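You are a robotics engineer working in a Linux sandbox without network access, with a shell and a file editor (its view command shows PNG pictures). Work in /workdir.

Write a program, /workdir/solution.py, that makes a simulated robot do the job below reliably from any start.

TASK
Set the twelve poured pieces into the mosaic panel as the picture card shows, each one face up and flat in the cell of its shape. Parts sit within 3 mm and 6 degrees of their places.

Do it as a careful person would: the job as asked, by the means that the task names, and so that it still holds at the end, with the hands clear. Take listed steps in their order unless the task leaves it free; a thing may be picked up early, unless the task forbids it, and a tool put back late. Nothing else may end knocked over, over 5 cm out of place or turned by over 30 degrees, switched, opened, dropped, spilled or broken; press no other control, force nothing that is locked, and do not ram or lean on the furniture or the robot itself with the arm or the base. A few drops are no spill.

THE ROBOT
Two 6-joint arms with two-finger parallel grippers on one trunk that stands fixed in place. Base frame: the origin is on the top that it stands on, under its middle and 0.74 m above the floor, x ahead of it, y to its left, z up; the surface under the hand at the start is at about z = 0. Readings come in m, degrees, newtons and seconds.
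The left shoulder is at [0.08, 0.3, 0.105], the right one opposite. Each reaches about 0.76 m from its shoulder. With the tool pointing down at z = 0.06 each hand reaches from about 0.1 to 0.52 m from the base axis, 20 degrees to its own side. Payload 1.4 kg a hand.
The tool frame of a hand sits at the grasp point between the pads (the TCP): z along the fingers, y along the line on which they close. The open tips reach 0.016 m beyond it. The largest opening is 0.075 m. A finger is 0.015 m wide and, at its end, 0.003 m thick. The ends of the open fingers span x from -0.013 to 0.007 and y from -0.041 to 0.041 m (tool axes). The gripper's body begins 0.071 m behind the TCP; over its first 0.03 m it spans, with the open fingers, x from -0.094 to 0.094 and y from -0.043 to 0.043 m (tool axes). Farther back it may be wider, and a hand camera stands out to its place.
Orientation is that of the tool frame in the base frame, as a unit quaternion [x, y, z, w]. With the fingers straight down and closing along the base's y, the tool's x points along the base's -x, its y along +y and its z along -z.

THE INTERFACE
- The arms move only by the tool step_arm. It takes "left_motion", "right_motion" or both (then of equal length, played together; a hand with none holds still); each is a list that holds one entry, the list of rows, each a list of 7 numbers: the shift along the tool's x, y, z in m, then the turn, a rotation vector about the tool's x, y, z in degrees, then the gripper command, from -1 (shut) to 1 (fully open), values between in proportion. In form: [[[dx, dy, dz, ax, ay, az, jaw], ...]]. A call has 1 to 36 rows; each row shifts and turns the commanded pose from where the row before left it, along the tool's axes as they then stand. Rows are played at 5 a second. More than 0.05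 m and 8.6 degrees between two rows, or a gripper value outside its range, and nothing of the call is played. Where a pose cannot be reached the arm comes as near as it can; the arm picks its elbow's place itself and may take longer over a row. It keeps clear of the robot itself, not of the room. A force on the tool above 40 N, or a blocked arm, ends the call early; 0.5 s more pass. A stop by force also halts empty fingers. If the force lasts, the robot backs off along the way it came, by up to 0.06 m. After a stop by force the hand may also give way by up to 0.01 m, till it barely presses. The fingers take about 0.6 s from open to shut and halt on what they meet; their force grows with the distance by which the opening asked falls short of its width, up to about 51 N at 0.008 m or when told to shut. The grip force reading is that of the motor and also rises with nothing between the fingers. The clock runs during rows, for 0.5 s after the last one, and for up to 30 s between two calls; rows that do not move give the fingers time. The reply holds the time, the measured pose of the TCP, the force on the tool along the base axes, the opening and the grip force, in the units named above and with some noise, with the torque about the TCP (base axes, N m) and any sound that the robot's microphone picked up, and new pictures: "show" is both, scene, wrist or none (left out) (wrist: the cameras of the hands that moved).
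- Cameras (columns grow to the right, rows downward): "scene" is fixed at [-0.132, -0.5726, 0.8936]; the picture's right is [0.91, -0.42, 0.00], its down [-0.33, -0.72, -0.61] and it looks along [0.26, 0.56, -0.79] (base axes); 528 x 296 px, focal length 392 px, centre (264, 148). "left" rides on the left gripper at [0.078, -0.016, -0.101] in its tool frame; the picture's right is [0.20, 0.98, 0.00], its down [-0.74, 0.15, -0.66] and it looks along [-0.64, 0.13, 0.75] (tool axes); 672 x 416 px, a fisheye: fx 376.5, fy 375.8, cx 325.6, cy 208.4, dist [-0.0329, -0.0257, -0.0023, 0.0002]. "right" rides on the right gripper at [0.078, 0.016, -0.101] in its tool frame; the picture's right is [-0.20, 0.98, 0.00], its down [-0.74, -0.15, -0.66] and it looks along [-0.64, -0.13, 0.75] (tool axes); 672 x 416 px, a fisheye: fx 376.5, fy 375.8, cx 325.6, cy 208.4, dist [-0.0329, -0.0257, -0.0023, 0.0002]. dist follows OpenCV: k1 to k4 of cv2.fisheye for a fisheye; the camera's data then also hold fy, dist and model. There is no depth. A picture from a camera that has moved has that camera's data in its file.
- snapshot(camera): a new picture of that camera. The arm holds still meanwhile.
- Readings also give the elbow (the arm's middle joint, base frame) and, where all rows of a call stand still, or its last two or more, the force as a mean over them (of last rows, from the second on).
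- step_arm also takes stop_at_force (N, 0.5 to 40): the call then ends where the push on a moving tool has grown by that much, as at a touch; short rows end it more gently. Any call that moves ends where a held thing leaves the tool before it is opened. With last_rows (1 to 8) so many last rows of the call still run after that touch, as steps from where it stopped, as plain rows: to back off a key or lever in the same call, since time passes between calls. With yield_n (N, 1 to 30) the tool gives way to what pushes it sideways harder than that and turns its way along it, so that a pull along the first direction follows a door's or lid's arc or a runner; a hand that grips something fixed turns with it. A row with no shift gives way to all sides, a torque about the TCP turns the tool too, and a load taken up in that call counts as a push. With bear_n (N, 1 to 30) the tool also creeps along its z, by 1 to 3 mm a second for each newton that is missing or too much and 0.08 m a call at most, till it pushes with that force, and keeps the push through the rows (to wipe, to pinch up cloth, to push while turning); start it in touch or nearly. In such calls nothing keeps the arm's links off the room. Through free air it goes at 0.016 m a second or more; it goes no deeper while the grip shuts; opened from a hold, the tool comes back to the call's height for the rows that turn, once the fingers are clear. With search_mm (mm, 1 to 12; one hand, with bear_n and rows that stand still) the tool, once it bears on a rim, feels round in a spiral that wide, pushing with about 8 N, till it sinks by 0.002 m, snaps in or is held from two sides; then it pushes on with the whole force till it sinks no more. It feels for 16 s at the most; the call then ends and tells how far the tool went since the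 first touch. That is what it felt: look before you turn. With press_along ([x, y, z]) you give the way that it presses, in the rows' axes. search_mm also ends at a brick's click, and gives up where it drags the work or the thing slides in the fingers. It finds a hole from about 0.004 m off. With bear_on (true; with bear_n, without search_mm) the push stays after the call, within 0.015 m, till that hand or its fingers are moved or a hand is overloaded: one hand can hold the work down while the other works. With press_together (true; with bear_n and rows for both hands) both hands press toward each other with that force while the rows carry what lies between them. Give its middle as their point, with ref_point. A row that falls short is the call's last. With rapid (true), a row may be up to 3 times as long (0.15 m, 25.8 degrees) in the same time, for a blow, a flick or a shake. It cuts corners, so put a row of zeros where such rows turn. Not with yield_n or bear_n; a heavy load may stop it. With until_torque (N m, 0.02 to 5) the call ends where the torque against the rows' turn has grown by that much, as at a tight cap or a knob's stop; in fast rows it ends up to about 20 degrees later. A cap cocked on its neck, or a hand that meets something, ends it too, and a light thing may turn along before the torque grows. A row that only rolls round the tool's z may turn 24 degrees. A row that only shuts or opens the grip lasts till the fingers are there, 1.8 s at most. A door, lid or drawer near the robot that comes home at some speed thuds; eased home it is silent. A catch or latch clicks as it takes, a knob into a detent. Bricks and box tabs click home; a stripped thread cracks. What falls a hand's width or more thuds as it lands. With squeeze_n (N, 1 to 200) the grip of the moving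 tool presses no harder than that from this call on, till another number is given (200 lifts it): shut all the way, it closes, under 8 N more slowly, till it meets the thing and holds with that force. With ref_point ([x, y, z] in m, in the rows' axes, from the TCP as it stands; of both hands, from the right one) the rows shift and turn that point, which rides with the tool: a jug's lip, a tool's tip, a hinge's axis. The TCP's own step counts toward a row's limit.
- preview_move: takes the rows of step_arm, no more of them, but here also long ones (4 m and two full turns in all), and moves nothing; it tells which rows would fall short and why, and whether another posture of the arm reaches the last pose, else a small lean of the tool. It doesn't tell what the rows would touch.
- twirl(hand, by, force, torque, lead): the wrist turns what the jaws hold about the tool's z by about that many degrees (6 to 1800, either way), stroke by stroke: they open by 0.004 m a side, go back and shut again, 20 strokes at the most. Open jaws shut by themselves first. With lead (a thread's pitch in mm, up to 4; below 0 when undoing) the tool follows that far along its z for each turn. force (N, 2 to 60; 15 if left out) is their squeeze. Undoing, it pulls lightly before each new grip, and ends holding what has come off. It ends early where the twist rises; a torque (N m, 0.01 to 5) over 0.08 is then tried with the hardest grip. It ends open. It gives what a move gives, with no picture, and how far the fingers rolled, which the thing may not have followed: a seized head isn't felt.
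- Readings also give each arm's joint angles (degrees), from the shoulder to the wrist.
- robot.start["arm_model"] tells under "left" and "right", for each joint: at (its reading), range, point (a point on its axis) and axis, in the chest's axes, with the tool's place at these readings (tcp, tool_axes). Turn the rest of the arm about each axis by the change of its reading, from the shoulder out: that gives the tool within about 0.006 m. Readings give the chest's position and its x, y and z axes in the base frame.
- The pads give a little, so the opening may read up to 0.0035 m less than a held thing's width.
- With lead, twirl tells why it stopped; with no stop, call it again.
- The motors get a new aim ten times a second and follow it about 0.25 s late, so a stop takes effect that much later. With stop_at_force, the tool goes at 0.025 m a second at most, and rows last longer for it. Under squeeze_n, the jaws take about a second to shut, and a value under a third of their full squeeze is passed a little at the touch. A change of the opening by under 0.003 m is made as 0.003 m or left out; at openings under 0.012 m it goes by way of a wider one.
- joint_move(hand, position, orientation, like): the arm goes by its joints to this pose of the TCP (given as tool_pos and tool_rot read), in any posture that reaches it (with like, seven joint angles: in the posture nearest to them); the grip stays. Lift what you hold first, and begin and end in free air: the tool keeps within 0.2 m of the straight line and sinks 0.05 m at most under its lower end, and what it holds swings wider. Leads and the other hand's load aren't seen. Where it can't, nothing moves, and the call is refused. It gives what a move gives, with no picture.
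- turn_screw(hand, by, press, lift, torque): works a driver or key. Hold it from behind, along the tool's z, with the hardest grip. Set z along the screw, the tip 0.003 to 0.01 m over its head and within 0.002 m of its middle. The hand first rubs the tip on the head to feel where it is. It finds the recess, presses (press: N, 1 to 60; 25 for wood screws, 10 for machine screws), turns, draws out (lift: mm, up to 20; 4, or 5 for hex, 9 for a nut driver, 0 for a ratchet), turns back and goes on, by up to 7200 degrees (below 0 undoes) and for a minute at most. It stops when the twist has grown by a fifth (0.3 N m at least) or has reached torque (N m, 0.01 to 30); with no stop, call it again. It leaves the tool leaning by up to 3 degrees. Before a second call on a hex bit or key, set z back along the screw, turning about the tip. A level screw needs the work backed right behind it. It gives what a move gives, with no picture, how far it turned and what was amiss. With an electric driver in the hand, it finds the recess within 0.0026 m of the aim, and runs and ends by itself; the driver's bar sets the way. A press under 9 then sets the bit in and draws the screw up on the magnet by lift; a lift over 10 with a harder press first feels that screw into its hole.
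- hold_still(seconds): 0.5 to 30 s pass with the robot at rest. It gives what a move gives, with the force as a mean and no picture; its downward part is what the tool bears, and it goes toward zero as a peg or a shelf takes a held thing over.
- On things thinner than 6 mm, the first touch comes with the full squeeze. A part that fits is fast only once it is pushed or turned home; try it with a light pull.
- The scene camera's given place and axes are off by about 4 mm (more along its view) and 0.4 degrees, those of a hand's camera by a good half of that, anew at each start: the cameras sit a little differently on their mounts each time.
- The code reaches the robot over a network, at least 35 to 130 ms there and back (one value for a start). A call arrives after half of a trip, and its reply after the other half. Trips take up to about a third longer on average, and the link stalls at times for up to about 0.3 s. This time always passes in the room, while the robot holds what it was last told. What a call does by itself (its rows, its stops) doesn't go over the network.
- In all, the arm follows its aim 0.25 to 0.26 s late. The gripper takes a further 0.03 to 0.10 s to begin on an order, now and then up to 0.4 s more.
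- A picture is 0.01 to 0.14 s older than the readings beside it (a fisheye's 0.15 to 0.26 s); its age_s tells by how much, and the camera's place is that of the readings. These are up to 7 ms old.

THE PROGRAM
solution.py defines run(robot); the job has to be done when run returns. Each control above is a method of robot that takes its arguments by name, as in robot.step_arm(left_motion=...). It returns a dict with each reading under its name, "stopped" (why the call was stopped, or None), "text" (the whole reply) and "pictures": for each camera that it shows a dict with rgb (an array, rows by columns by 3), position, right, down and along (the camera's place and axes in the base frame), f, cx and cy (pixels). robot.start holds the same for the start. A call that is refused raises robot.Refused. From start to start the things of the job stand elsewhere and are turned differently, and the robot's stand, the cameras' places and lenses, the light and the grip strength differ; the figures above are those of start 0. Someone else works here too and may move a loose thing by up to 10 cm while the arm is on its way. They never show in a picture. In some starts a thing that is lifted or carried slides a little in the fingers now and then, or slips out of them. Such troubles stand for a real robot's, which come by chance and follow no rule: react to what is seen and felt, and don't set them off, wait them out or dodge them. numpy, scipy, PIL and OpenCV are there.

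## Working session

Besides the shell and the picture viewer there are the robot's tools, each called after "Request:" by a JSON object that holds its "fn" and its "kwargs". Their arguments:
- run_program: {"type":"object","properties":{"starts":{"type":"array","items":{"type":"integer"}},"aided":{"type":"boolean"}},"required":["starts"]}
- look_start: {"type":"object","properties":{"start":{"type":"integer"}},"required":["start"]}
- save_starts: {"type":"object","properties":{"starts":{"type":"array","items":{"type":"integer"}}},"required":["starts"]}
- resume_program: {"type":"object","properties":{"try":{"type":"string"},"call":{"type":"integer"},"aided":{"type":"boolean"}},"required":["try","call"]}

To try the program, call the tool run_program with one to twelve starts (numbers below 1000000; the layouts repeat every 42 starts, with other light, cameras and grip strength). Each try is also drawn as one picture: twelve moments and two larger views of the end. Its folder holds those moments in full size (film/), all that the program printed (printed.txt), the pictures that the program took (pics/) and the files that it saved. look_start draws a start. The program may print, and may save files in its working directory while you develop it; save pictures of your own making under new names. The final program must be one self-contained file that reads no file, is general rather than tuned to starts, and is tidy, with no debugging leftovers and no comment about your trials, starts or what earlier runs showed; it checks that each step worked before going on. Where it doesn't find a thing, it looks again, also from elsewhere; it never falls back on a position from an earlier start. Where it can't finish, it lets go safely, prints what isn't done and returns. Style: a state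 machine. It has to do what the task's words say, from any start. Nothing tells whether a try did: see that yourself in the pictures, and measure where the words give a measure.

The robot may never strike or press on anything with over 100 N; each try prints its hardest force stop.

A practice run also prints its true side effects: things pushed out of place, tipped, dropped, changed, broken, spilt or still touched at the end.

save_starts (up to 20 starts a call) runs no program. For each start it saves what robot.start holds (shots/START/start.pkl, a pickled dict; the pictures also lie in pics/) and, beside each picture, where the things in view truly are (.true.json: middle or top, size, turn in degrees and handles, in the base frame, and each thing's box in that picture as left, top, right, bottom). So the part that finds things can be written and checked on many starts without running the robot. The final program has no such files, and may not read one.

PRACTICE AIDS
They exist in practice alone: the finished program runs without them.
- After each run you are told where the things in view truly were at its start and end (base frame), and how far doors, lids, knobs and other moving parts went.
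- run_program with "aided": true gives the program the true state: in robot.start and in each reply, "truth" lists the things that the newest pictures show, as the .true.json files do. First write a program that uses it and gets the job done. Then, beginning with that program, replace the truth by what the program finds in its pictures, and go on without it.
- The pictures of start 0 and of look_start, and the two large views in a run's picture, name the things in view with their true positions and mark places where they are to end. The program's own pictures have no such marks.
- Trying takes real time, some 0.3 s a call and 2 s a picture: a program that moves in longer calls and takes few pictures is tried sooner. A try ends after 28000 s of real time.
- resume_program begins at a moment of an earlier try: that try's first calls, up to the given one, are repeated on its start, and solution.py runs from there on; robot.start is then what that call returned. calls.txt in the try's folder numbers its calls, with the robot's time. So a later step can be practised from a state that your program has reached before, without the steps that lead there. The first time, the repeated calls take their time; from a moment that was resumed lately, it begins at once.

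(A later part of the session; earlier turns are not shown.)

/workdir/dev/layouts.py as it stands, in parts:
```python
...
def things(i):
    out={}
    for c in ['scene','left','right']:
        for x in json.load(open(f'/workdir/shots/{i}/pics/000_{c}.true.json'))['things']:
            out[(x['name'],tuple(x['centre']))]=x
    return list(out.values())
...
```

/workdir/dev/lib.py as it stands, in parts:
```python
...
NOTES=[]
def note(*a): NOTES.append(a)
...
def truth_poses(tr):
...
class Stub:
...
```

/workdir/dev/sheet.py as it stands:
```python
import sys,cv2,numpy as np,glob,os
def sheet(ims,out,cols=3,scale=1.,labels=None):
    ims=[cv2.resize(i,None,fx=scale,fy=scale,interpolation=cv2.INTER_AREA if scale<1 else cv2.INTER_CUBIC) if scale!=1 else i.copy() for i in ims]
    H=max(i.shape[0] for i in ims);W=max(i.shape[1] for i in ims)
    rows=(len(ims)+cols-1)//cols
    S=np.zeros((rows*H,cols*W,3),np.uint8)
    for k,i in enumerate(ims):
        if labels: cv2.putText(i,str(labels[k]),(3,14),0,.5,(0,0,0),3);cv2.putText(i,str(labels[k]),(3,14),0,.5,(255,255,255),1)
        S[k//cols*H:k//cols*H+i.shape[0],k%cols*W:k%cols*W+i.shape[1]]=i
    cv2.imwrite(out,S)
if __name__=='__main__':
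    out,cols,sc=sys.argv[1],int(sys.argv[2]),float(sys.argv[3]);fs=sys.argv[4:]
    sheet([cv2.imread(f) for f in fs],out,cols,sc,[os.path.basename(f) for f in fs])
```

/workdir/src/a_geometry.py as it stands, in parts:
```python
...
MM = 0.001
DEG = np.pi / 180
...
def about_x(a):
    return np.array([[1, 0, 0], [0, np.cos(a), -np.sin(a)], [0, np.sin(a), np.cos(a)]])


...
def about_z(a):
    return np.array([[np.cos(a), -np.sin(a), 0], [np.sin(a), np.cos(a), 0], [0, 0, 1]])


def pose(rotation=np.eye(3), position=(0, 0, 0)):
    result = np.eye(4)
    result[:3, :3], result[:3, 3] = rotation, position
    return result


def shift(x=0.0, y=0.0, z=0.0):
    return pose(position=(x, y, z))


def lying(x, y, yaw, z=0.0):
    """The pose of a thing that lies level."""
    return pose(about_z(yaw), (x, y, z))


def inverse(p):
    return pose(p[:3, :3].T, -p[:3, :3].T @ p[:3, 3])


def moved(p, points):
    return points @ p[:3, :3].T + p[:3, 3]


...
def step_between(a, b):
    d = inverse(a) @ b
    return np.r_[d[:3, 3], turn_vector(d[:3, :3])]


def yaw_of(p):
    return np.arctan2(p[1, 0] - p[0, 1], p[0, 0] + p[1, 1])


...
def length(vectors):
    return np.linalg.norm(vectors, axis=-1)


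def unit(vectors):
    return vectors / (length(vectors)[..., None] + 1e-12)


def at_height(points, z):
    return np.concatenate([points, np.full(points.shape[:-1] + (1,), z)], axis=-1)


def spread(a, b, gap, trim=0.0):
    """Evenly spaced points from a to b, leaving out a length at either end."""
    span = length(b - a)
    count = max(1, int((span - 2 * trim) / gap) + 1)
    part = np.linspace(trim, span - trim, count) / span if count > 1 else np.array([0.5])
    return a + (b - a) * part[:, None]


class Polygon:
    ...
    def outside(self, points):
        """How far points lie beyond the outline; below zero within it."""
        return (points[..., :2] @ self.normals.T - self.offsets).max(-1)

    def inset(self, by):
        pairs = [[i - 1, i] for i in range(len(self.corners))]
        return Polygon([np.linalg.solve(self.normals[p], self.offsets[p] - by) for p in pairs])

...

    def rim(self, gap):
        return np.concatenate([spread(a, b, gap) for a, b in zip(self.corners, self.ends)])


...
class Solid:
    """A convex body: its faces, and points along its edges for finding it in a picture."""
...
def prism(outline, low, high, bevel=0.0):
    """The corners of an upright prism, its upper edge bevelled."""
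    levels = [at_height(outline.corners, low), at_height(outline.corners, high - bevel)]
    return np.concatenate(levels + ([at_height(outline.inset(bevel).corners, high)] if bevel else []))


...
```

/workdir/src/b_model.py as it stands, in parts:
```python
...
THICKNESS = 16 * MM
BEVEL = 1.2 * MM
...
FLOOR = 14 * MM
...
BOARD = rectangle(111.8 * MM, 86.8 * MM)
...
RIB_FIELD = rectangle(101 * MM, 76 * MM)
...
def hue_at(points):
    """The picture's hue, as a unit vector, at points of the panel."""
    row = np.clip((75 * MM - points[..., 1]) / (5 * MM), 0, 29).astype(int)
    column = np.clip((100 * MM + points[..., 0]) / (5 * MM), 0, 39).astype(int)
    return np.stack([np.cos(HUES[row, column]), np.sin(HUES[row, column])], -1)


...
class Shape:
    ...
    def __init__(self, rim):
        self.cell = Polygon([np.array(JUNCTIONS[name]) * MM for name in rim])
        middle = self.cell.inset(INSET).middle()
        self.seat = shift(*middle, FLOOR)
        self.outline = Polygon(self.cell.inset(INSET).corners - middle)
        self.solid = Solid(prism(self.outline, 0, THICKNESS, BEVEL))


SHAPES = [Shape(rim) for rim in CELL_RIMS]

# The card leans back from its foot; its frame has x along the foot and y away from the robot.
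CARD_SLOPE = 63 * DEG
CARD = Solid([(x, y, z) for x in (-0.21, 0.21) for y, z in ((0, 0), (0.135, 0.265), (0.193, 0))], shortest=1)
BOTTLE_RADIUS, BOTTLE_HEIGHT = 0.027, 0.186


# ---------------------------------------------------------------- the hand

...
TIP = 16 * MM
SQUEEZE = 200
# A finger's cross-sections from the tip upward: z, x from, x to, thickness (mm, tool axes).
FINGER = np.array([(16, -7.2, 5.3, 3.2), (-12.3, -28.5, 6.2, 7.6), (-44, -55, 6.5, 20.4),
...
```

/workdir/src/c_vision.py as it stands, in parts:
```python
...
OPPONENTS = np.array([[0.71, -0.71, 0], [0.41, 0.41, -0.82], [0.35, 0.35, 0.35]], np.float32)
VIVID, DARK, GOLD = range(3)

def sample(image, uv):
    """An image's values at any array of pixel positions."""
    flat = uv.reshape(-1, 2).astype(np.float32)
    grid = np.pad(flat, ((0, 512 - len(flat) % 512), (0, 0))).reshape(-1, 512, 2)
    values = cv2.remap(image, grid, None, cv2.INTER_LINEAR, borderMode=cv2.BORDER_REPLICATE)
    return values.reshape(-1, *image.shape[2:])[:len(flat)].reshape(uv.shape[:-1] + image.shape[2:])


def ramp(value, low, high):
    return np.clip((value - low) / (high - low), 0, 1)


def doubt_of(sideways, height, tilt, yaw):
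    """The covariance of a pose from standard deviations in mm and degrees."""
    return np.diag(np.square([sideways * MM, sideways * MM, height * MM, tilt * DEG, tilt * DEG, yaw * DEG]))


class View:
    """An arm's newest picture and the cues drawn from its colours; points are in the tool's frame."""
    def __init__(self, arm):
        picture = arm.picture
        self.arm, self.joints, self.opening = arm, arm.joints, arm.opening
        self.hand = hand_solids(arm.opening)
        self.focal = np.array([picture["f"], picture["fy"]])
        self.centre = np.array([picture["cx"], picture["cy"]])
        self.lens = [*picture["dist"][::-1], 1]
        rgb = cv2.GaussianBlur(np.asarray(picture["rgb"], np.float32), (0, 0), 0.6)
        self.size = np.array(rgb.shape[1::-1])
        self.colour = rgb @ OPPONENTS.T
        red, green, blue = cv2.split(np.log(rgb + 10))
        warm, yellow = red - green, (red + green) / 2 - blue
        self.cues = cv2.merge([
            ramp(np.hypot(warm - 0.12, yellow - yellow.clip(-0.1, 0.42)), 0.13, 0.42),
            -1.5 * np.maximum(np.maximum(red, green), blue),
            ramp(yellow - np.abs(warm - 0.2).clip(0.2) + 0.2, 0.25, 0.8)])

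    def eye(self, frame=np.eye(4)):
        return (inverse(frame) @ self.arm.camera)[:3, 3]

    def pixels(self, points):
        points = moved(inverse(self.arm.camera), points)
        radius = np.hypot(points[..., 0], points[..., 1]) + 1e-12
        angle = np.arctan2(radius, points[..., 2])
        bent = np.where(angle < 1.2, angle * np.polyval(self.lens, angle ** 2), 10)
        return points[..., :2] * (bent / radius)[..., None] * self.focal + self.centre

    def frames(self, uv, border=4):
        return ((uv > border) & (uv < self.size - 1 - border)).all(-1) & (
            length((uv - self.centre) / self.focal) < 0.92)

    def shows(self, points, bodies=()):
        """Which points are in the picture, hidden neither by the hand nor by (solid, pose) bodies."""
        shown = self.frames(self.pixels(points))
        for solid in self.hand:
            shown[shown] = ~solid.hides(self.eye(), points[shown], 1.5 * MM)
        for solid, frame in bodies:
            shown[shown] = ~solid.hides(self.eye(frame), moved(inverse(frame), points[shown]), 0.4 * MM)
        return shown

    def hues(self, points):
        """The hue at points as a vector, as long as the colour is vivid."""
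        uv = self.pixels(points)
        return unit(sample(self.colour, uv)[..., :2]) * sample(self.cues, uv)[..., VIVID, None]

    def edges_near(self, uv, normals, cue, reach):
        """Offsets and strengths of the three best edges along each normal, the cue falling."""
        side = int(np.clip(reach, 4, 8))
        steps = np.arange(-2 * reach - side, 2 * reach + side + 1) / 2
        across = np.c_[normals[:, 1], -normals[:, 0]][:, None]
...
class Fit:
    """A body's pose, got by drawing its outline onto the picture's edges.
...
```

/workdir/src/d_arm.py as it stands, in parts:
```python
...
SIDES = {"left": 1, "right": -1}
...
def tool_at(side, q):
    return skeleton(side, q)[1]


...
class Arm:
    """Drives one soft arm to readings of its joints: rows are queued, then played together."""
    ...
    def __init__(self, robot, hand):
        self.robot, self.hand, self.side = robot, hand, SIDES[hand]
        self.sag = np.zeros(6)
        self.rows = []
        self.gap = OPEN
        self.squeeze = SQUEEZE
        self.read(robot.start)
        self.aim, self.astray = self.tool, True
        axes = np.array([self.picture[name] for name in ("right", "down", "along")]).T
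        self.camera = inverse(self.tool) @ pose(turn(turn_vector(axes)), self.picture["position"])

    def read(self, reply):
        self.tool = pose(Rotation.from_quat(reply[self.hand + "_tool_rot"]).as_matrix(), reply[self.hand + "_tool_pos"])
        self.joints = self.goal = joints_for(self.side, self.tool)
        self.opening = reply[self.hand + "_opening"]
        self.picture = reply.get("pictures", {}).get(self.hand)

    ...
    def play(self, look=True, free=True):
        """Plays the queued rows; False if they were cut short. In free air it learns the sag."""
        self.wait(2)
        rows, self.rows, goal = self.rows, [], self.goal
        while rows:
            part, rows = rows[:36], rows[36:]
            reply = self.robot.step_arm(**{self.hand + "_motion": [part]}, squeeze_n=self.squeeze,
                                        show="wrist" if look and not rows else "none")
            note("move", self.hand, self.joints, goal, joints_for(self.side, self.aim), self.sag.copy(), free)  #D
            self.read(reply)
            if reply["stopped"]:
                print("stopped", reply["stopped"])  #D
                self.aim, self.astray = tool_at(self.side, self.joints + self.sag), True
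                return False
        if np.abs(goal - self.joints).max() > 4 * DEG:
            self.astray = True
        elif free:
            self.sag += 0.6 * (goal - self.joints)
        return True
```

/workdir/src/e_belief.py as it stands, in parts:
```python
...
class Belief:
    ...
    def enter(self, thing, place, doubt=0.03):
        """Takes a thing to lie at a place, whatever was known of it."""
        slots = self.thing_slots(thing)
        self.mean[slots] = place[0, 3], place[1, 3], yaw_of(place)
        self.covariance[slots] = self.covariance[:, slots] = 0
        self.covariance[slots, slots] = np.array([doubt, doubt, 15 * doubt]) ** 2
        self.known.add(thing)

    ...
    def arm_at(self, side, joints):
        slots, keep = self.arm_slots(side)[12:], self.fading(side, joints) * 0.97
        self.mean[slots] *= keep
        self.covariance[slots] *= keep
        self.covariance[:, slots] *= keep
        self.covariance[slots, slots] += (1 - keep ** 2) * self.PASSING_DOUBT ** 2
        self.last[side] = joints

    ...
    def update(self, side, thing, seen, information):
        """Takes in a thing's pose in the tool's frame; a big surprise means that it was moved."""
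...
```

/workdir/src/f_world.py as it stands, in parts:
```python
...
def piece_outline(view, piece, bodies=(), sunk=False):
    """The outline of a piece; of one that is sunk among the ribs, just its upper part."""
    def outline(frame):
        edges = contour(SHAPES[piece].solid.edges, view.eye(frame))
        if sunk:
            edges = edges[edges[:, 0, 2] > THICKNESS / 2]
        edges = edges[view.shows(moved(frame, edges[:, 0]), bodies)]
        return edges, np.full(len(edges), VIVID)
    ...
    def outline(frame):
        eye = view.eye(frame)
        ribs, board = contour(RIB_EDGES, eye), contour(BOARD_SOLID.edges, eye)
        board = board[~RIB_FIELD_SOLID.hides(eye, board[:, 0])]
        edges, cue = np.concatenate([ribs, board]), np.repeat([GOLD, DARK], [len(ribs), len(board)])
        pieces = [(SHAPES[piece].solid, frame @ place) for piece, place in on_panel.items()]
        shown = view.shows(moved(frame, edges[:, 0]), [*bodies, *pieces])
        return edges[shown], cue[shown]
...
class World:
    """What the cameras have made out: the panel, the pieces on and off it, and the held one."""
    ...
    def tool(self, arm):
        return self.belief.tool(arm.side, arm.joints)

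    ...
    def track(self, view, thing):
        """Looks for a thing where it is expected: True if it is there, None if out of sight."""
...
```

View /tmp/a.png

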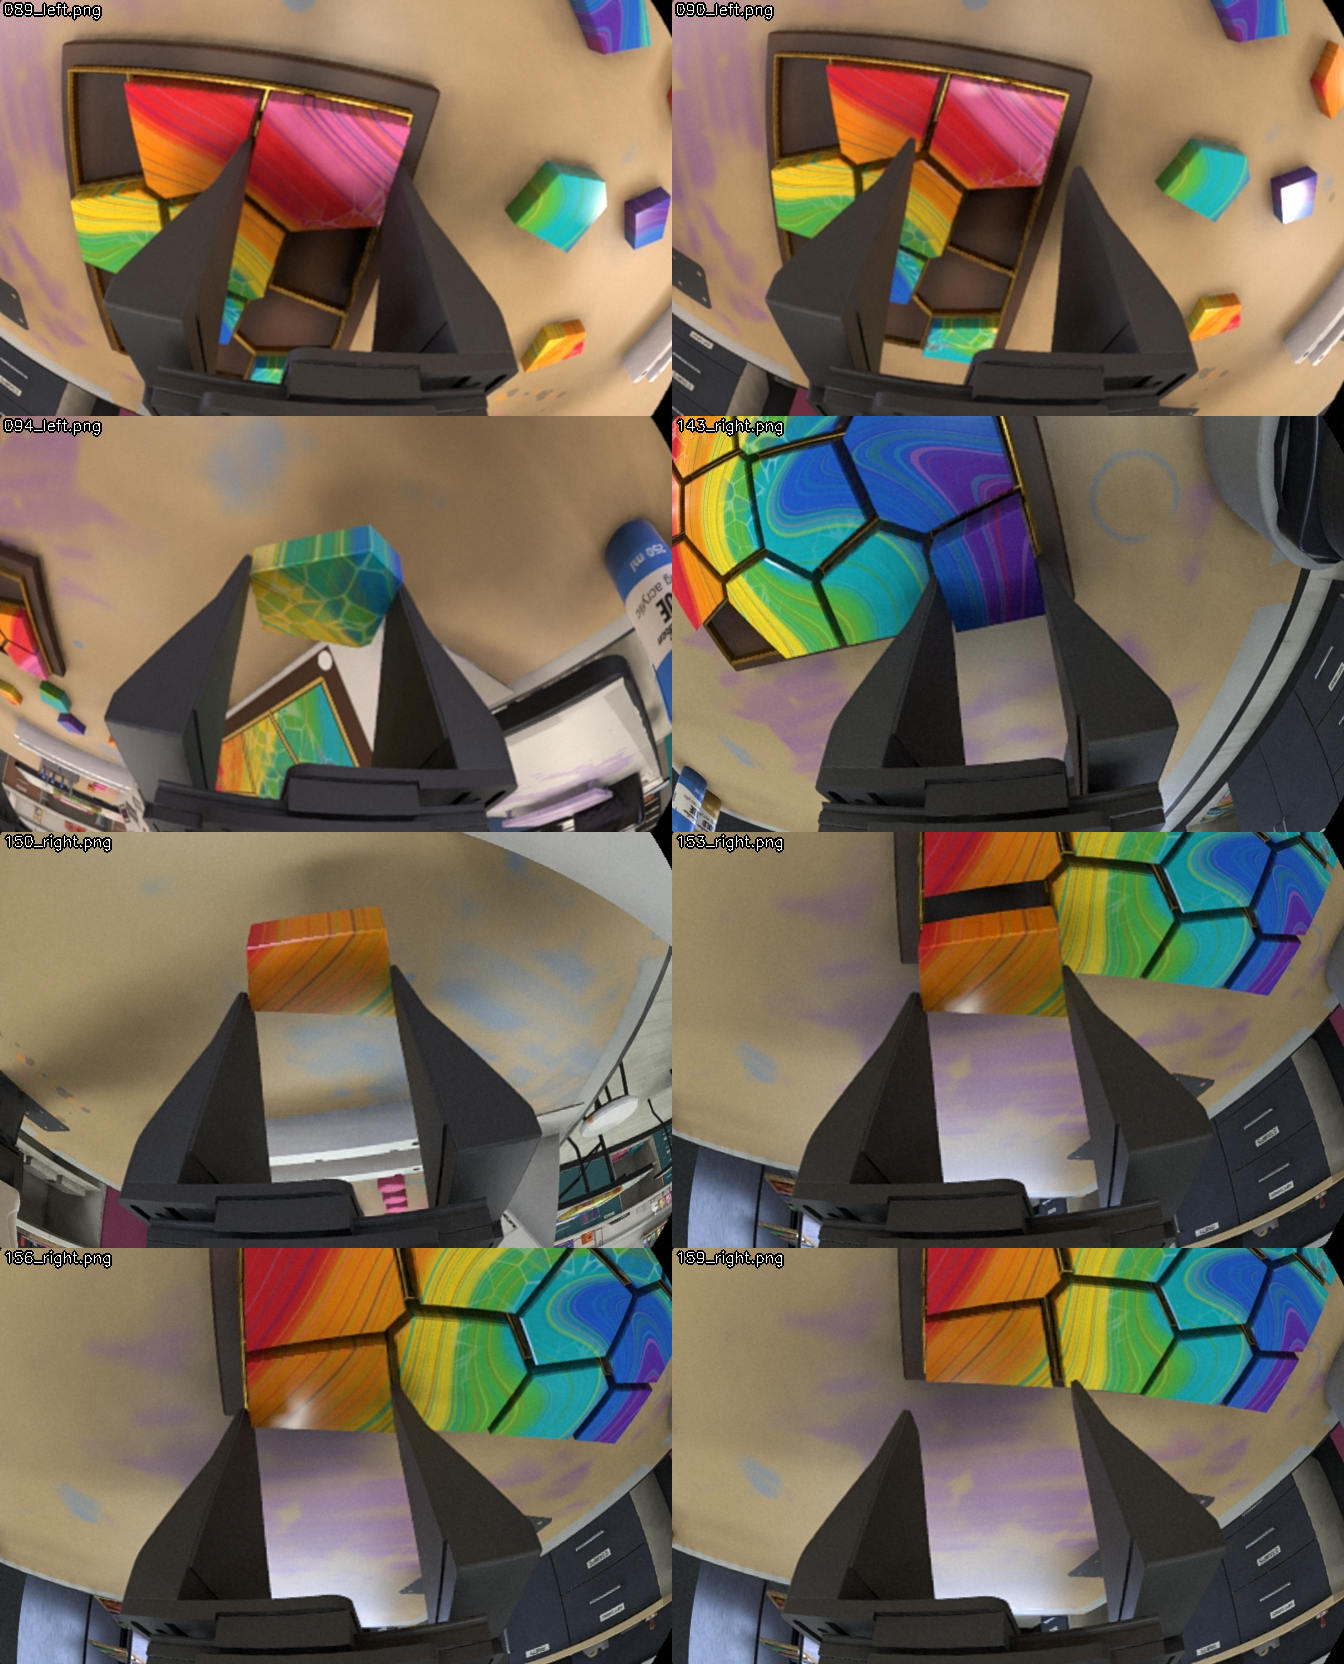

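```bash
cd /workdir; python - <<'E'
p='/workdir/src/b_model.py';s=open(p).read()
s=s.replace("""        self.solid = Solid(prism(self.outline, 0, THICKNESS, BEVEL))
""","""        self.solid = Solid(prism(self.outline, 0, THICKNESS, BEVEL))
        self.lid = Solid([*at_height(self.outline.corners, THICKNESS - BEVEL),
                          *at_height(self.outline.inset(BEVEL).corners, THICKNESS)], gap=2.5 * MM)

    def hues(self, points):
        return hue_at(points[..., :2] + self.seat[:2, 3])

    def misfit(self, place):
        \"\"\"How far the piece, at a pose on the panel, stands over its seat: sideways, and its highest corner.\"\"\"
        corners = moved(inverse(self.seat) @ place, at_height(self.outline.corners, 0))
        return self.outline.outside(corners).max(), corners[:, 2].max()
""")
s=s.replace("SQUEEZE = 200\n","")
s=s.replace("CARD_SLOPE = 63 * DEG\n","CARD_SCALE = 1.45\nCARD_PICTURE = pose(about_x(63 * DEG)) @ shift(y=0.132)\n")
s=s.replace('''    def rim(self, gap):
''','''    def rim(self, gap):
''')
open(p,'w').write(s)
p='/workdir/src/a_geometry.py';s=open(p).read()
s=s.replace('''def spread(a, b''','''def lattice(xs, ys):
    return np.stack(np.meshgrid(xs, ys, indexing="ij"), -1)


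def spread(a, b''')
open(p,'w').write(s)
p='/workdir/src/c_vision.py';s=open(p).read()
s=s.replace("VIVID, DARK, GOLD = range(3)","VIVID, DARK, GOLD, LIT = range(4)")
s=s.replace("""        self.cues = cv2.merge([
            ramp(np.hypot(warm - 0.12, yellow - yellow.clip(-0.1, 0.42)), 0.13, 0.42),
            -1.5 * np.maximum(np.maximum(red, green), blue),
            ramp(yellow - np.abs(warm - 0.2).clip(0.2) + 0.2, 0.25, 0.8)])
""","""        vivid = ramp(np.hypot(warm - 0.12, yellow - yellow.clip(-0.1, 0.42)), 0.13, 0.42)
        gold = ramp(yellow - np.abs(warm - 0.2).clip(0.2) + 0.2, 0.25, 0.8)
        bright = np.maximum(np.maximum(red, green), blue)
        self.cues = cv2.merge([vivid, -1.5 * bright, gold, vivid + 0.8 * bright])
        bare = ((vivid < 0.1) & (yellow > 0.18) & (bright > np.percentile(bright, 40)))
        usual = np.median(bright[bare]) if bare.any() else np.median(bright)
        white = ramp(-np.hypot(warm, yellow), -0.22, -0.12) * ramp(bright - usual, -0.3, -0.1)
        self.tones = (255 * cv2.merge([vivid, ramp(usual - bright, 0.3, 0.55), white])).astype(np.uint8)
""")
s=s.replace("self.arm, self.joints, self.opening = arm, arm.joints, arm.opening","self.arm, self.side, self.joints, self.opening = arm, arm.side, arm.joints, arm.opening")
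s=s.replace('''        shown = self.frames(self.pixels(points))
''','''        shown = self.frames(self.pixels(points))
''')
s=s.replace('''    def hues(self, points):
        """The hue at points as a vector, as long as the colour is vivid."""
        uv = self.pixels(points)
        return unit(sample(self.colour, uv)[..., :2]) * sample(self.cues, uv)[..., VIVID, None]
''','''    def hues(self, points):
        """The hue at points as a vector, as long as the colour is vivid."""
        uv = self.pixels(points)
        return unit(sample(self.colour, uv)[..., :2]) * sample(self.tones, uv)[..., :1] / 255

    def tones_at(self, points):
        """How vivid, how dark and how white points look, each from 0 to 1."""
        return np.moveaxis(sample(self.tones, self.pixels(points)), -1, 0) / np.float32(255)
''')
open(p,'w').write(s)
p='/workdir/src/d_arm.py';s=open(p).read()
s=s.replace("        self.squeeze = SQUEEZE\n","").replace(""" squeeze_n=self.squeeze,
                                        show=""",""" show=""")
open(p,'w').write(s)
E
cat > src/e_spot.py <<'E'


# ---------------------------------------------------------------- spotting things in a picture

GRID = 4 * MM
TABLE = lattice(np.arange(-0.06, 0.8, GRID), np.arange(-0.75, 0.9, GRID))
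PATCH = lattice(*[np.arange(-12, 13) * GRID] * 2)
YAWS = np.arange(36) * 10 * DEG


def paint(hues):
    """A hue and its threefold angle, so that a product tells near hues from the same."""
    angle, strength = np.arctan2(hues[..., 1:], hues[..., :1]), length(hues)[..., None]
    return np.concatenate([hues, strength * np.cos(3 * angle), strength * np.sin(3 * angle)], -1)


def piece_template(shape, yaw):
    points = PATCH @ about_z(yaw)[:2, :2]
    beyond = shape.outline.outside(points)
    inside = ramp(-beyond, -GRID / 2, GRID / 2)
    template = np.dstack([inside - 0.7 * (1 - inside) * (beyond < 9 * MM),
                          0.5 * inside[..., None] * paint(shape.hues(points))])
    return template.ravel() / (template[..., 0].clip(0).sum() - template[..., 0].clip(max=0).sum() + inside.sum())


PIECE_TEMPLATES = np.array([piece_template(shape, yaw) for shape in SHAPES for yaw in YAWS], np.float32)


def peaks(image, width, least):
    """Rows and columns of the local maxima, highest first."""
    found = np.argwhere((image == cv2.dilate(image, np.ones((width, width), np.uint8))) & (image > least))
    kept = []
    for at in found[np.argsort(-image[tuple(found.T)])]:
        if all(length(at - other) > width / 2 for other in kept):
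            kept.append(at)
    return kept


def piece_guesses(view, to_tool, bodies, height=0.0):
    """For each vivid patch at a height, the likeliest pieces with their places."""
    top, foot = (moved(to_tool, at_height(TABLE, height + z)) for z in (THICKNESS, 2 * MM))
    shown = view.shows(top, bodies)
    vivid = np.minimum(view.tones_at(top)[0], view.tones_at(foot)[0]) * shown
    layers = np.dstack([2 * vivid - shown, paint(unit(view.hues(top)) * vivid[..., None])]).astype(np.float32)
    layers = np.pad(layers, ((15, 15), (15, 15), (0, 0)))
    steps = np.array(list(itertools.product(range(-3, 4), repeat=2)))
    for row, column in peaks(cv2.GaussianBlur(vivid, (0, 0), 3), 11, 0.45):
        patches = np.array([layers[r:r + 25, c:c + 25].ravel() for r, c in steps + (row + 3, column + 3)])
        scores = (patches @ PIECE_TEMPLATES.T).reshape(len(steps), len(SHAPES), len(YAWS))
        best = scores.max(0)
        best *= (best >= np.roll(best, 1, 1)) & (best >= np.roll(best, -1, 1))
        order = [np.unravel_index(k, best.shape) for k in np.argsort(-best, axis=None)[:4]]
        yield [(piece, lying(*(TABLE[row, column] + GRID * steps[scores[:, piece, k].argmax()]), YAWS[k], height))
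               for piece, k in order if best[piece, k] > 0.4]


def likeness(view, piece, frame, bodies=()):
    """How well the colours on a piece's face at a pose agree with its part of the picture."""
    points = at_height(PATCH[SHAPES[piece].outline.outside(PATCH) < -2 * MM], THICKNESS)
    shown = view.shows(moved(frame, points), bodies)
    seen = paint(view.hues(moved(frame, points[shown])))
    return (seen * paint(SHAPES[piece].hues(points[shown]))).sum() / (length(seen).sum() * 2 ** 0.5 + 0.15 * len(points))


def panel_guesses(view, to_tool):
    """The places of the two patches most like the panel, empty or filled, each both ways round."""
    table = TABLE[::2, ::2]
    points = moved(to_tool, at_height(table, FLOOR))
    vivid, dark, _ = view.tones_at(points)
    covered = ((2 * np.maximum(vivid, dark) - 1) * view.shows(points)).astype(np.float32)
    scores = []
    for yaw in YAWS[:18]:
        beyond = BOARD.outside(lattice(*[np.arange(-21, 22) * 2 * GRID] * 2) @ about_z(yaw)[:2, :2])
        template = np.where(beyond < 0, 1, -1.5 * (beyond < 0.024)).astype(np.float32)
        scores.append(cv2.filter2D(covered, -1, template / np.abs(template).sum(), borderType=cv2.BORDER_CONSTANT))
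    return [lying(*table[row, column], YAWS[np.argmax(scores, 0)[row, column]] + flip)
            for row, column in peaks(np.max(scores, 0), 15, 0.3)[:2] for flip in (0, np.pi)]


def find_card(looks):
    """The card's frame from (view, base to tool) pairs: where its picture fits best, or None."""
    points = lattice(np.linspace(-0.105, 0.105, 15), np.linspace(-0.08, 0.08, 9)).reshape(-1, 2)
    points = np.concatenate([points[RIB_FIELD.outside(points) < -3 * MM], RIB_FIELD.inset(3 * MM).rim(0.03),
                             RIB_FIELD.inset(-6 * MM).rim(0.03)])
    inside = RIB_FIELD.outside(points) < 0
    wanted, face = hue_at(points), moved(CARD_PICTURE, at_height(points * CARD_SCALE, 0))

    def score(places):
        spots = np.array([moved(lying(*place), face) for place in places])
        total = np.zeros(len(places))
        for view, to_tool in looks:
            seen = moved(to_tool, spots)
            vivid, dark, _ = view.tones_at(seen)
            agree = np.where(inside, (view.hues(seen) * wanted).sum(-1) - 0.5 * vivid - 0.2, 0.5 * (dark - vivid))
            total += (agree * view.shows(seen)).sum(1)
        return total

    places = np.array(list(itertools.product(np.arange(0.35, 0.8, 0.04), np.arange(-0.5, 0.6, 0.05),
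                                             np.arange(-120, -59, 30) * DEG)))
    for step in (0.02, 0.01, 0.01, 0.005, 0.005, 0.0025):
        best = places[score(places).argmax()]
        places = best + np.array(list(itertools.product((-1, 0, 1), repeat=3))) * (step, step, 8 * step)
    scores = score(places)
    note("card", scores.max())  #D
    return lying(*places[scores.argmax()]) if scores.max() > 8 else None


def find_bottles(looks):
    """Where bottles stand: a white label between two bands of one vivid colour."""
    table = TABLE[::2, ::2]
    total, count = np.zeros(table.shape[:2], np.float32), np.zeros(table.shape[:2], np.float32)
    for view, to_tool in looks:
        out = view.eye(to_tool)[:2] - table
        front = table + unit(out) * BOTTLE_RADIUS
        across = unit(out)[..., ::-1] * (0.014, -0.014)
        low, label, high = (np.array([moved(to_tool, at_height(front + side * across, z)) for side in (-1, 0, 1) for z in heights])
                            for heights in ((0.008, 0.028), (0.05, 0.08), (0.1, 0.12)))
        bands = (view.hues(low).mean(0) * view.hues(high).mean(0)).sum(-1).clip(0)
        vivid, _, white = view.tones_at(label).mean(1)
        shown = view.shows(low[2]) & view.shows(high[2])
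        total += shown * bands * np.minimum(1 - vivid, 3 * white)
        count += shown
    score = total / (count + 0.3)
    note("bottles", [(table[tuple(at)], score[tuple(at)], count[tuple(at)]) for at in peaks(score, 9, 0.1)])  #D
    return [table[row, column] for row, column in peaks(score, 9, 0.3)]


def find_clutter(looks):
    """The squares of the table that no view shows free of white, dark or vivid things."""
    free = np.zeros(TABLE.shape[:2], bool)
    for view, to_tool in looks:
        low, high = (moved(to_tool, at_height(TABLE, z)) for z in (0.012, 0.035))
        vivid, dark, _ = view.tones_at(low)
        free |= view.shows(low) & view.shows(high) & (np.maximum(np.maximum(vivid, dark), view.tones_at(high)[2]) < 0.6)
    return ~free
E
cat >> dev/lib.py <<'E'
def load(run):
    d=glob.glob('/workdir/runs/'+run+'*')[0];L,N=pickle.load(open(d+'/log.pkl','rb'))
    files={h:sorted(glob.glob(d+f'/pics/*_{h}.png')) for h in ('left','right','scene')};cnt={h:0 for h in files}
    for n,kw,o in L:
        for h,p in o.get('pictures',{}).items():
            p['file']=files[h][cnt[h]];cnt[h]+=1
    return L,N
def full(o):
    o=dict(o);o['pictures']={h:dict(p,rgb=cv2.imread(p['file'])[...,::-1]) for h,p in o.get('pictures',{}).items()};return o
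def alltruth(L):
    out={}
    for n,kw,o in L[::-1]: out.update(truth_poses(o.get('truth',[])))
    return out
E
cat > dev/t.py <<'E'
from lib import *
for run in ('009_start2','009_start15'):
    L,N=load(run);arms={h:Arm(Stub(full(L[0][2])),h) for h in SIDES}
    for n in N:
        if n[1]=='camera': arms[n[2]].camera=n[3]
    views=[];TR=alltruth(L[:17]);w=World()
    for k in range(13): w.belief.enter(k,TR[k],.002)
    for n,kw,o in L[1:17]:
        for h in o['pictures']:
            arms[h].read(full(o));v=View(arms[h]);v.pic=arms[h].picture;views.append(v)
    raw=[(v,inverse(tool_at(v.side,v.joints))) for v in views]
    ims=[]
    for v,T in raw:
        t=time.time();G=list(piece_guesses(v,T,[]));t1=time.time()-t;out=[]
        for g in G:
            r=[]
            for k,P in g:
                f=Fit(v,piece_outline(v,k),T@P,doubt_of(8,8,4,8),(8,5,3,2));r.append((f.support*likeness(v,k,f.pose),k,f.support,f.count,length((inverse(T)@f.pose)[:2,3]-TR[k][:2,3])<.035 and abs(step_between(inverse(T)@f.pose,TR[k])[5])<.2))
            r.sort(reverse=True);out.append(' '.join('%s%d:%.2f(%.2f,%d)'%('' if ok else 'X',k,q,s,c) for q,k,s,c,ok in r[:2]))
        t=time.time();PG=panel_guesses(v,T);t2=time.time()-t
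        print(run,v.side,'%.2f %.2f'%(t1,t2),' | '.join(out),'PANEL',[(step_between(TR[12],p)[[0,1,5]]/[MM,MM,DEG]).round().tolist() for p in PG[::2]])
        ims.append(v.tones[...,::-1].copy())
    for v in views:
        w.belief.arm_at(v.side,v.joints)
        for k in range(12,-1,-1): w.track(v,k)
    looks=[(v,inverse(w.belief.tool(v.side,v.joints))) for v in views]
    t=time.time();C=find_card(looks);print('card',time.time()-t,C[:2,3],yaw_of(C)/DEG,NOTES[-1],(TR['card']@shift(0,-.0965))[:2,3] if 'card' in TR else None)
    t=time.time();B=find_bottles(looks);print(time.time()-t,NOTES[-1],{tuple(t['centre']) for n,kw,o in L[:17] for t in o['truth'] if 'bottle' in t['name']})
    t=time.time();K=find_clutter(looks);print(time.time()-t)
    sheet(ims[:11]+[cv2.resize(np.dstack([K[::-1,::-1].astype(np.uint8)*255]*3),None,fx=1.6,fy=1.6)],f'/tmp/{run}.png',3,.7)
E
cd dev; python t.py
```

```text
009_start2 1 0.05 0.03 X7:0.28(0.42,130) X7:0.21(0.39,130) PANEL []
009_start2 1 0.06 0.04 X4:0.32(0.47,132) X4:0.29(0.43,134) | X11:0.39(0.44,127) X11:0.34(0.39,125) | X9:0.41(0.62,108) X5:0.31(0.51,118) | X8:0.19(0.30,112) X4:0.16(0.37,94) | 3:0.91(1.00,140) X3:0.35(0.46,140) | X4:0.48(0.64,101) X4:0.39(0.59,94) | 10:0.80(1.00,105) X6:0.34(0.54,102) | 1:0.82(0.98,133) X6:0.27(0.61,127) PANEL [[-112.0, 284.0, 77.0]]
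009_start2 1 0.07 0.04 X5:0.32(0.40,124) X5:0.31(0.47,123) | X8:0.19(0.26,112) X8:0.18(0.27,112) | X3:0.30(0.41,138) X3:0.29(0.43,138) | X4:0.37(0.50,132) X4:0.34(0.51,132) | X3:0.28(0.33,138) X3:0.19(0.22,139) | X11:0.37(0.41,126) X7:0.34(0.43,130) | X11:0.44(0.51,126) X11:0.33(0.41,126) | X11:0.27(0.36,126) X11:0.25(0.29,124) | X5:0.37(0.61,123) X9:0.36(0.50,127) | X0:0.41(0.63,126) X9:0.31(0.51,128) | 3:0.90(1.00,140) X3:0.39(0.50,140) | 4:0.88(1.00,97) X4:0.43(0.81,100) | 10:0.63(0.77,135) X6:0.30(0.50,127) | 6:0.88(1.00,127) X11:0.29(0.38,128) | 0:0.87(1.00,126) X9:0.37(0.64,128) | 1:0.67(0.80,133) X6:0.24(0.55,127) |  PANEL [[403.0, -261.0, 127.0], [427.0, -12.0, -13.0]]
009_start2 1 0.05 0.04 X11:0.62(0.72,89) X11:0.60(0.69,98) | 4:0.88(1.00,134) X5:0.28(0.64,125) | 5:0.83(0.92,125) X5:0.46(0.67,125) | 9:0.91(1.00,128) X5:0.41(0.75,125) | 8:0.89(1.00,114) X8:0.25(0.61,114) |  PANEL [[-6.0, -3.0, -3.0], [-97.0, 314.0, 97.0]]
009_start2 1 0.06 0.03 X9:0.39(0.65,128) X0:0.33(0.53,126) | X5:0.34(0.57,125) X9:0.32(0.44,128) | 7:0.92(1.00,130) X7:0.47(0.71,112) | 5:0.90(1.00,125) X5:0.53(0.76,124) | X4:0.39(0.56,86) X4:0.34(0.45,87) | X11:0.44(0.55,78) X11:0.37(0.48,110) | 0:0.75(0.87,126) X9:0.26(0.45,128) | 1:0.83(0.99,133) X6:0.24(0.55,127) |  PANEL [[0.0, -12.0, -3.0], [396.0, -5.0, 77.0]]
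009_start2 1 0.06 0.04 7:0.92(1.00,130) X7:0.47(0.70,130) | 5:0.89(1.00,123) X5:0.58(0.84,122) | 6:0.87(1.00,127) X11:0.26(0.55,128) | 1:0.82(0.98,109) X6:0.31(0.70,102) PANEL [[10.0, -6.0, 7.0], [-139.0, 307.0, 77.0]]
009_start2 -1 0.05 0.03 X8:-0.01(0.54,114) X8:-0.02(0.58,112) | X8:-0.01(0.50,82) X8:-0.02(0.68,81) |  PANEL [[-53.0, -706.0, 77.0]]
009_start2 -1 0.06 0.04  PANEL [[-257.0, -273.0, 77.0]]
009_start2 -1 0.07 0.04 X3:0.30(0.38,138) X3:0.22(0.31,139) | X3:0.41(0.46,138) X3:0.29(0.39,139) | X11:0.55(0.63,126) X11:0.40(0.52,128) | X11:0.51(0.57,128) X11:0.51(0.57,128) | X5:0.50(0.67,123) X5:0.48(0.68,124) | X0:0.43(0.60,125) X0:0.36(0.75,125) | 4:0.90(1.00,134) X4:0.37(0.71,134) | X5:0.39(0.58,95) X4:0.37(0.57,92) | 11:0.62(0.68,128) X11:0.45(0.53,128) | X5:0.61(0.89,81) X5:0.39(0.60,81) |  PANEL [[379.0, -116.0, 77.0], [-259.0, -248.0, 77.0]]
009_start2 -1 0.05 0.03 X3:0.47(0.71,103) X3:0.46(0.56,105) | 7:0.91(0.99,130) X7:0.49(0.75,130) | 4:0.89(1.00,88) X4:0.38(0.65,86) | 0:0.86(1.00,125) X9:0.43(0.72,127) | X2:0.61(0.79,100) X7:0.61(0.71,84) PANEL [[-2.0, 13.0, -3.0], [358.0, -136.0, 77.0]]
009_start2 -1 0.06 0.03 X3:0.38(0.57,140) X3:0.31(0.44,135) | 4:0.89(1.00,134) X4:0.35(0.66,134) | 9:0.90(1.00,128) X5:0.37(0.66,125) | 11:0.90(0.99,128) X2:0.57(0.67,128) | 5:0.85(0.99,74) X5:0.55(0.75,77) | 8:0.86(0.98,114) X8:0.32(0.67,114) PANEL [[4.0, 3.0, -3.0]]
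009_start2 -1 0.06 0.03 9:0.91(1.00,128) X5:0.41(0.73,125) | 2:0.90(1.00,128) X11:0.54(0.63,128) | X8:-0.01(0.50,114) X8:-0.02(0.51,114) | X8:-0.02(0.43,114) X8:-0.02(0.51,114) | 8:0.89(0.98,114) X8:0.24(0.51,114) PANEL [[10.0, -6.0, -3.0], [-65.0, -687.0, 77.0]]
card 0.6411478519439697 [0.54 0.04] -90.0 ('card', np.float64(67.77532534300632)) [0.54 0.04]
0.6147036552429199 ('bottles', [(array([0.68, 0.49]), np.float32(0.6474368), np.float32(1.0)), (array([0.65, 0.41]), np.float32(0.6234115), np.float32(1.0)), (array([0.76, 0.43]), np.float32(0.1289558), np.float32(1.0))]) {(0.64, 0.41, 0.093)}
0.7154085636138916
009_start15 1 0.05 0.03 10:0.81(0.96,135) X6:0.27(0.46,127) | X2:0.41(0.56,91) X11:0.40(0.49,86) PANEL []
009_start15 1 0.05 0.03 X4:0.36(0.50,132) X4:0.25(0.37,132) | X4:0.27(0.43,91) X4:0.25(0.36,90) | X4:0.27(0.39,133) X4:0.25(0.38,133) | X11:0.33(0.39,126) X11:0.32(0.38,127) | 10:0.86(0.99,135) X6:0.35(0.70,127) | X9:0.40(0.61,108) X9:0.32(0.39,97) | 3:0.89(1.00,80) X7:0.34(0.61,98) |  PANEL [[69.0, -298.0, -107.0], [-473.0, 35.0, -27.0]]
009_start15 1 0.07 0.03 X5:0.35(0.43,123) X5:0.23(0.29,124) | X11:0.37(0.41,124) X7:0.28(0.34,128) | X11:0.39(0.43,126) X11:0.31(0.35,126) | X4:0.32(0.47,133) X4:0.27(0.40,131) | X3:0.27(0.32,138) X3:0.16(0.21,139) | X11:0.36(0.40,126) X2:0.26(0.30,127) | X4:0.34(0.47,133) X4:0.31(0.45,132) | X11:0.26(0.30,128) X11:0.25(0.29,128) | X0:0.40(0.59,126) X9:0.18(0.30,128) | X0:0.27(0.59,124) X0:0.21(0.52,123) | X9:0.33(0.43,128) X9:0.32(0.44,128) | X11:0.18(0.29,126) X6:0.16(0.29,126) | 3:0.85(0.94,140) X3:0.36(0.48,140) | 6:0.84(0.96,127) X6:0.32(0.69,127) | 10:0.74(0.86,135) X6:0.31(0.62,127) | 1:0.76(0.98,133) X10:0.29(0.47,135) | 5:0.80(0.91,89) X5:0.54(0.89,89) | 8:0.90(1.00,114) X8:0.28(0.62,114) | X8:0.46(0.79,67) PANEL [[-423.0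, -47.0, 163.0], [-424.0, 279.0, -57.0]]
009_start15 1 0.05 0.03 X11:0.42(0.49,126) X11:0.41(0.45,126) | 9:0.91(1.00,128) X0:0.30(0.60,126) | 2:0.75(0.84,128) X11:0.53(0.62,128) | 8:0.90(1.00,114) X8:0.23(0.55,114) PANEL [[1.0, -1.0, -177.0], [-348.0, 89.0, -107.0]]
009_start15 1 0.06 0.03 X5:0.25(0.33,125) X4:0.23(0.32,134) | X11:0.35(0.39,128) X11:0.27(0.32,128) | X9:0.38(0.56,128) X0:0.38(0.53,126) | X9:0.33(0.58,128) X9:0.31(0.41,128) | X4:0.34(0.48,100) X4:0.32(0.46,100) | X6:0.27(0.58,127) X10:0.23(0.31,130) | 6:0.83(0.98,127) X11:0.27(0.41,128) | 5:0.90(1.00,125) X5:0.48(0.67,125) | 8:0.86(0.96,114) X8:0.29(0.67,99) PANEL [[-2.0, -9.0, -177.0], [-388.0, 42.0, 163.0]]
009_start15 1 0.06 0.03 X4:0.30(0.44,134) X4:0.28(0.41,134) | 5:0.89(0.99,125) X5:0.45(0.68,125) | 7:0.92(1.00,130) X7:0.45(0.70,130) | 1:0.86(1.00,133) X10:0.29(0.46,119) | 0:0.60(0.73,79) | 6:0.73(0.93,68) PANEL [[-4.0, -17.0, -177.0]]
009_start15 -1 0.05 0.03 X7:0.21(0.58,128) X7:0.16(0.47,128) |  PANEL [[126.0, 655.0, -117.0], [231.0, 288.0, -87.0]]
009_start15 -1 0.05 0.03 X8:0.48(0.70,61) X8:0.33(0.59,68) |  |  PANEL [[267.0, 269.0, -107.0]]
009_start15 -1 0.06 0.03 X3:0.29(0.40,138) X3:0.27(0.37,138) | X3:0.31(0.40,138) X3:0.29(0.39,139) | X11:0.54(0.61,126) X11:0.48(0.56,126) | X11:0.46(0.52,126) X11:0.42(0.47,126) | X9:0.37(0.72,127) X0:0.35(0.56,124) | 4:0.88(0.99,134) X4:0.37(0.72,134) | X5:0.50(0.62,85) X5:0.50(0.61,84) | 9:0.91(1.00,99) X5:0.38(0.73,108) | 11:0.90(1.00,128) X2:0.45(0.54,128) | 0:0.81(0.99,126) PANEL [[-375.0, 30.0, -107.0], [270.0, 276.0, -107.0]]
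009_start15 -1 0.05 0.03 6:0.89(1.00,127) X11:0.34(0.60,128) | 7:0.92(1.00,130) X7:0.52(0.79,130) | X3:0.63(0.88,97) X3:0.60(0.78,97) | X8:0.79(0.91,114) X8:0.24(0.59,114) | 9:0.88(1.00,77) X9:0.53(0.80,66) PANEL [[-9.0, -7.0, -177.0], [-366.0, 86.0, -107.0]]
009_start15 -1 0.05 0.03 4:0.88(0.99,134) X4:0.31(0.62,134) | 9:0.88(0.96,128) X0:0.38(0.71,126) PANEL [[-2.0, 16.0, -177.0]]
009_start15 -1 0.06 0.03 9:0.88(0.99,106) X0:0.36(0.69,105) | 11:0.91(1.00,128) X2:0.54(0.64,128) | 0:0.87(1.00,126) X9:0.29(0.48,128) | 2:0.72(0.80,128) X11:0.37(0.44,128) | X7:0.81(0.90,103) X2:0.52(0.78,125) | X5:0.66(0.78,122) X5:0.55(0.76,123) | X7:0.18(0.52,128) X8:-0.01(0.66,114) | X8:-0.01(0.50,114) X8:-0.01(0.47,114) | X8:0.45(0.67,76) X8:0.35(0.78,77) PANEL [[7.0, 47.0, -177.0]]
card 0.6499652862548828 [0.51 0.1 ] -91.14591559026165 ('card', np.float64(75.95693193921225)) None
0.6378130912780762 ('bottles', [(array([0.6 , 0.46]), np.float32(0.43045077), np.float32(2.0)), (array([0.64, 0.55]), np.float32(0.32686538), np.float32(1.0)), (array([0.71, 0.5 ]), np.float32(0.15995392), np.float32(1.0)), (array([0.76, 0.48]), np.float32(0.10269782), np.float32(1.0))]) {(0.62, 0.54, 0.093), (0.59, 0.46, 0.093)}
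0.743506669998169
```

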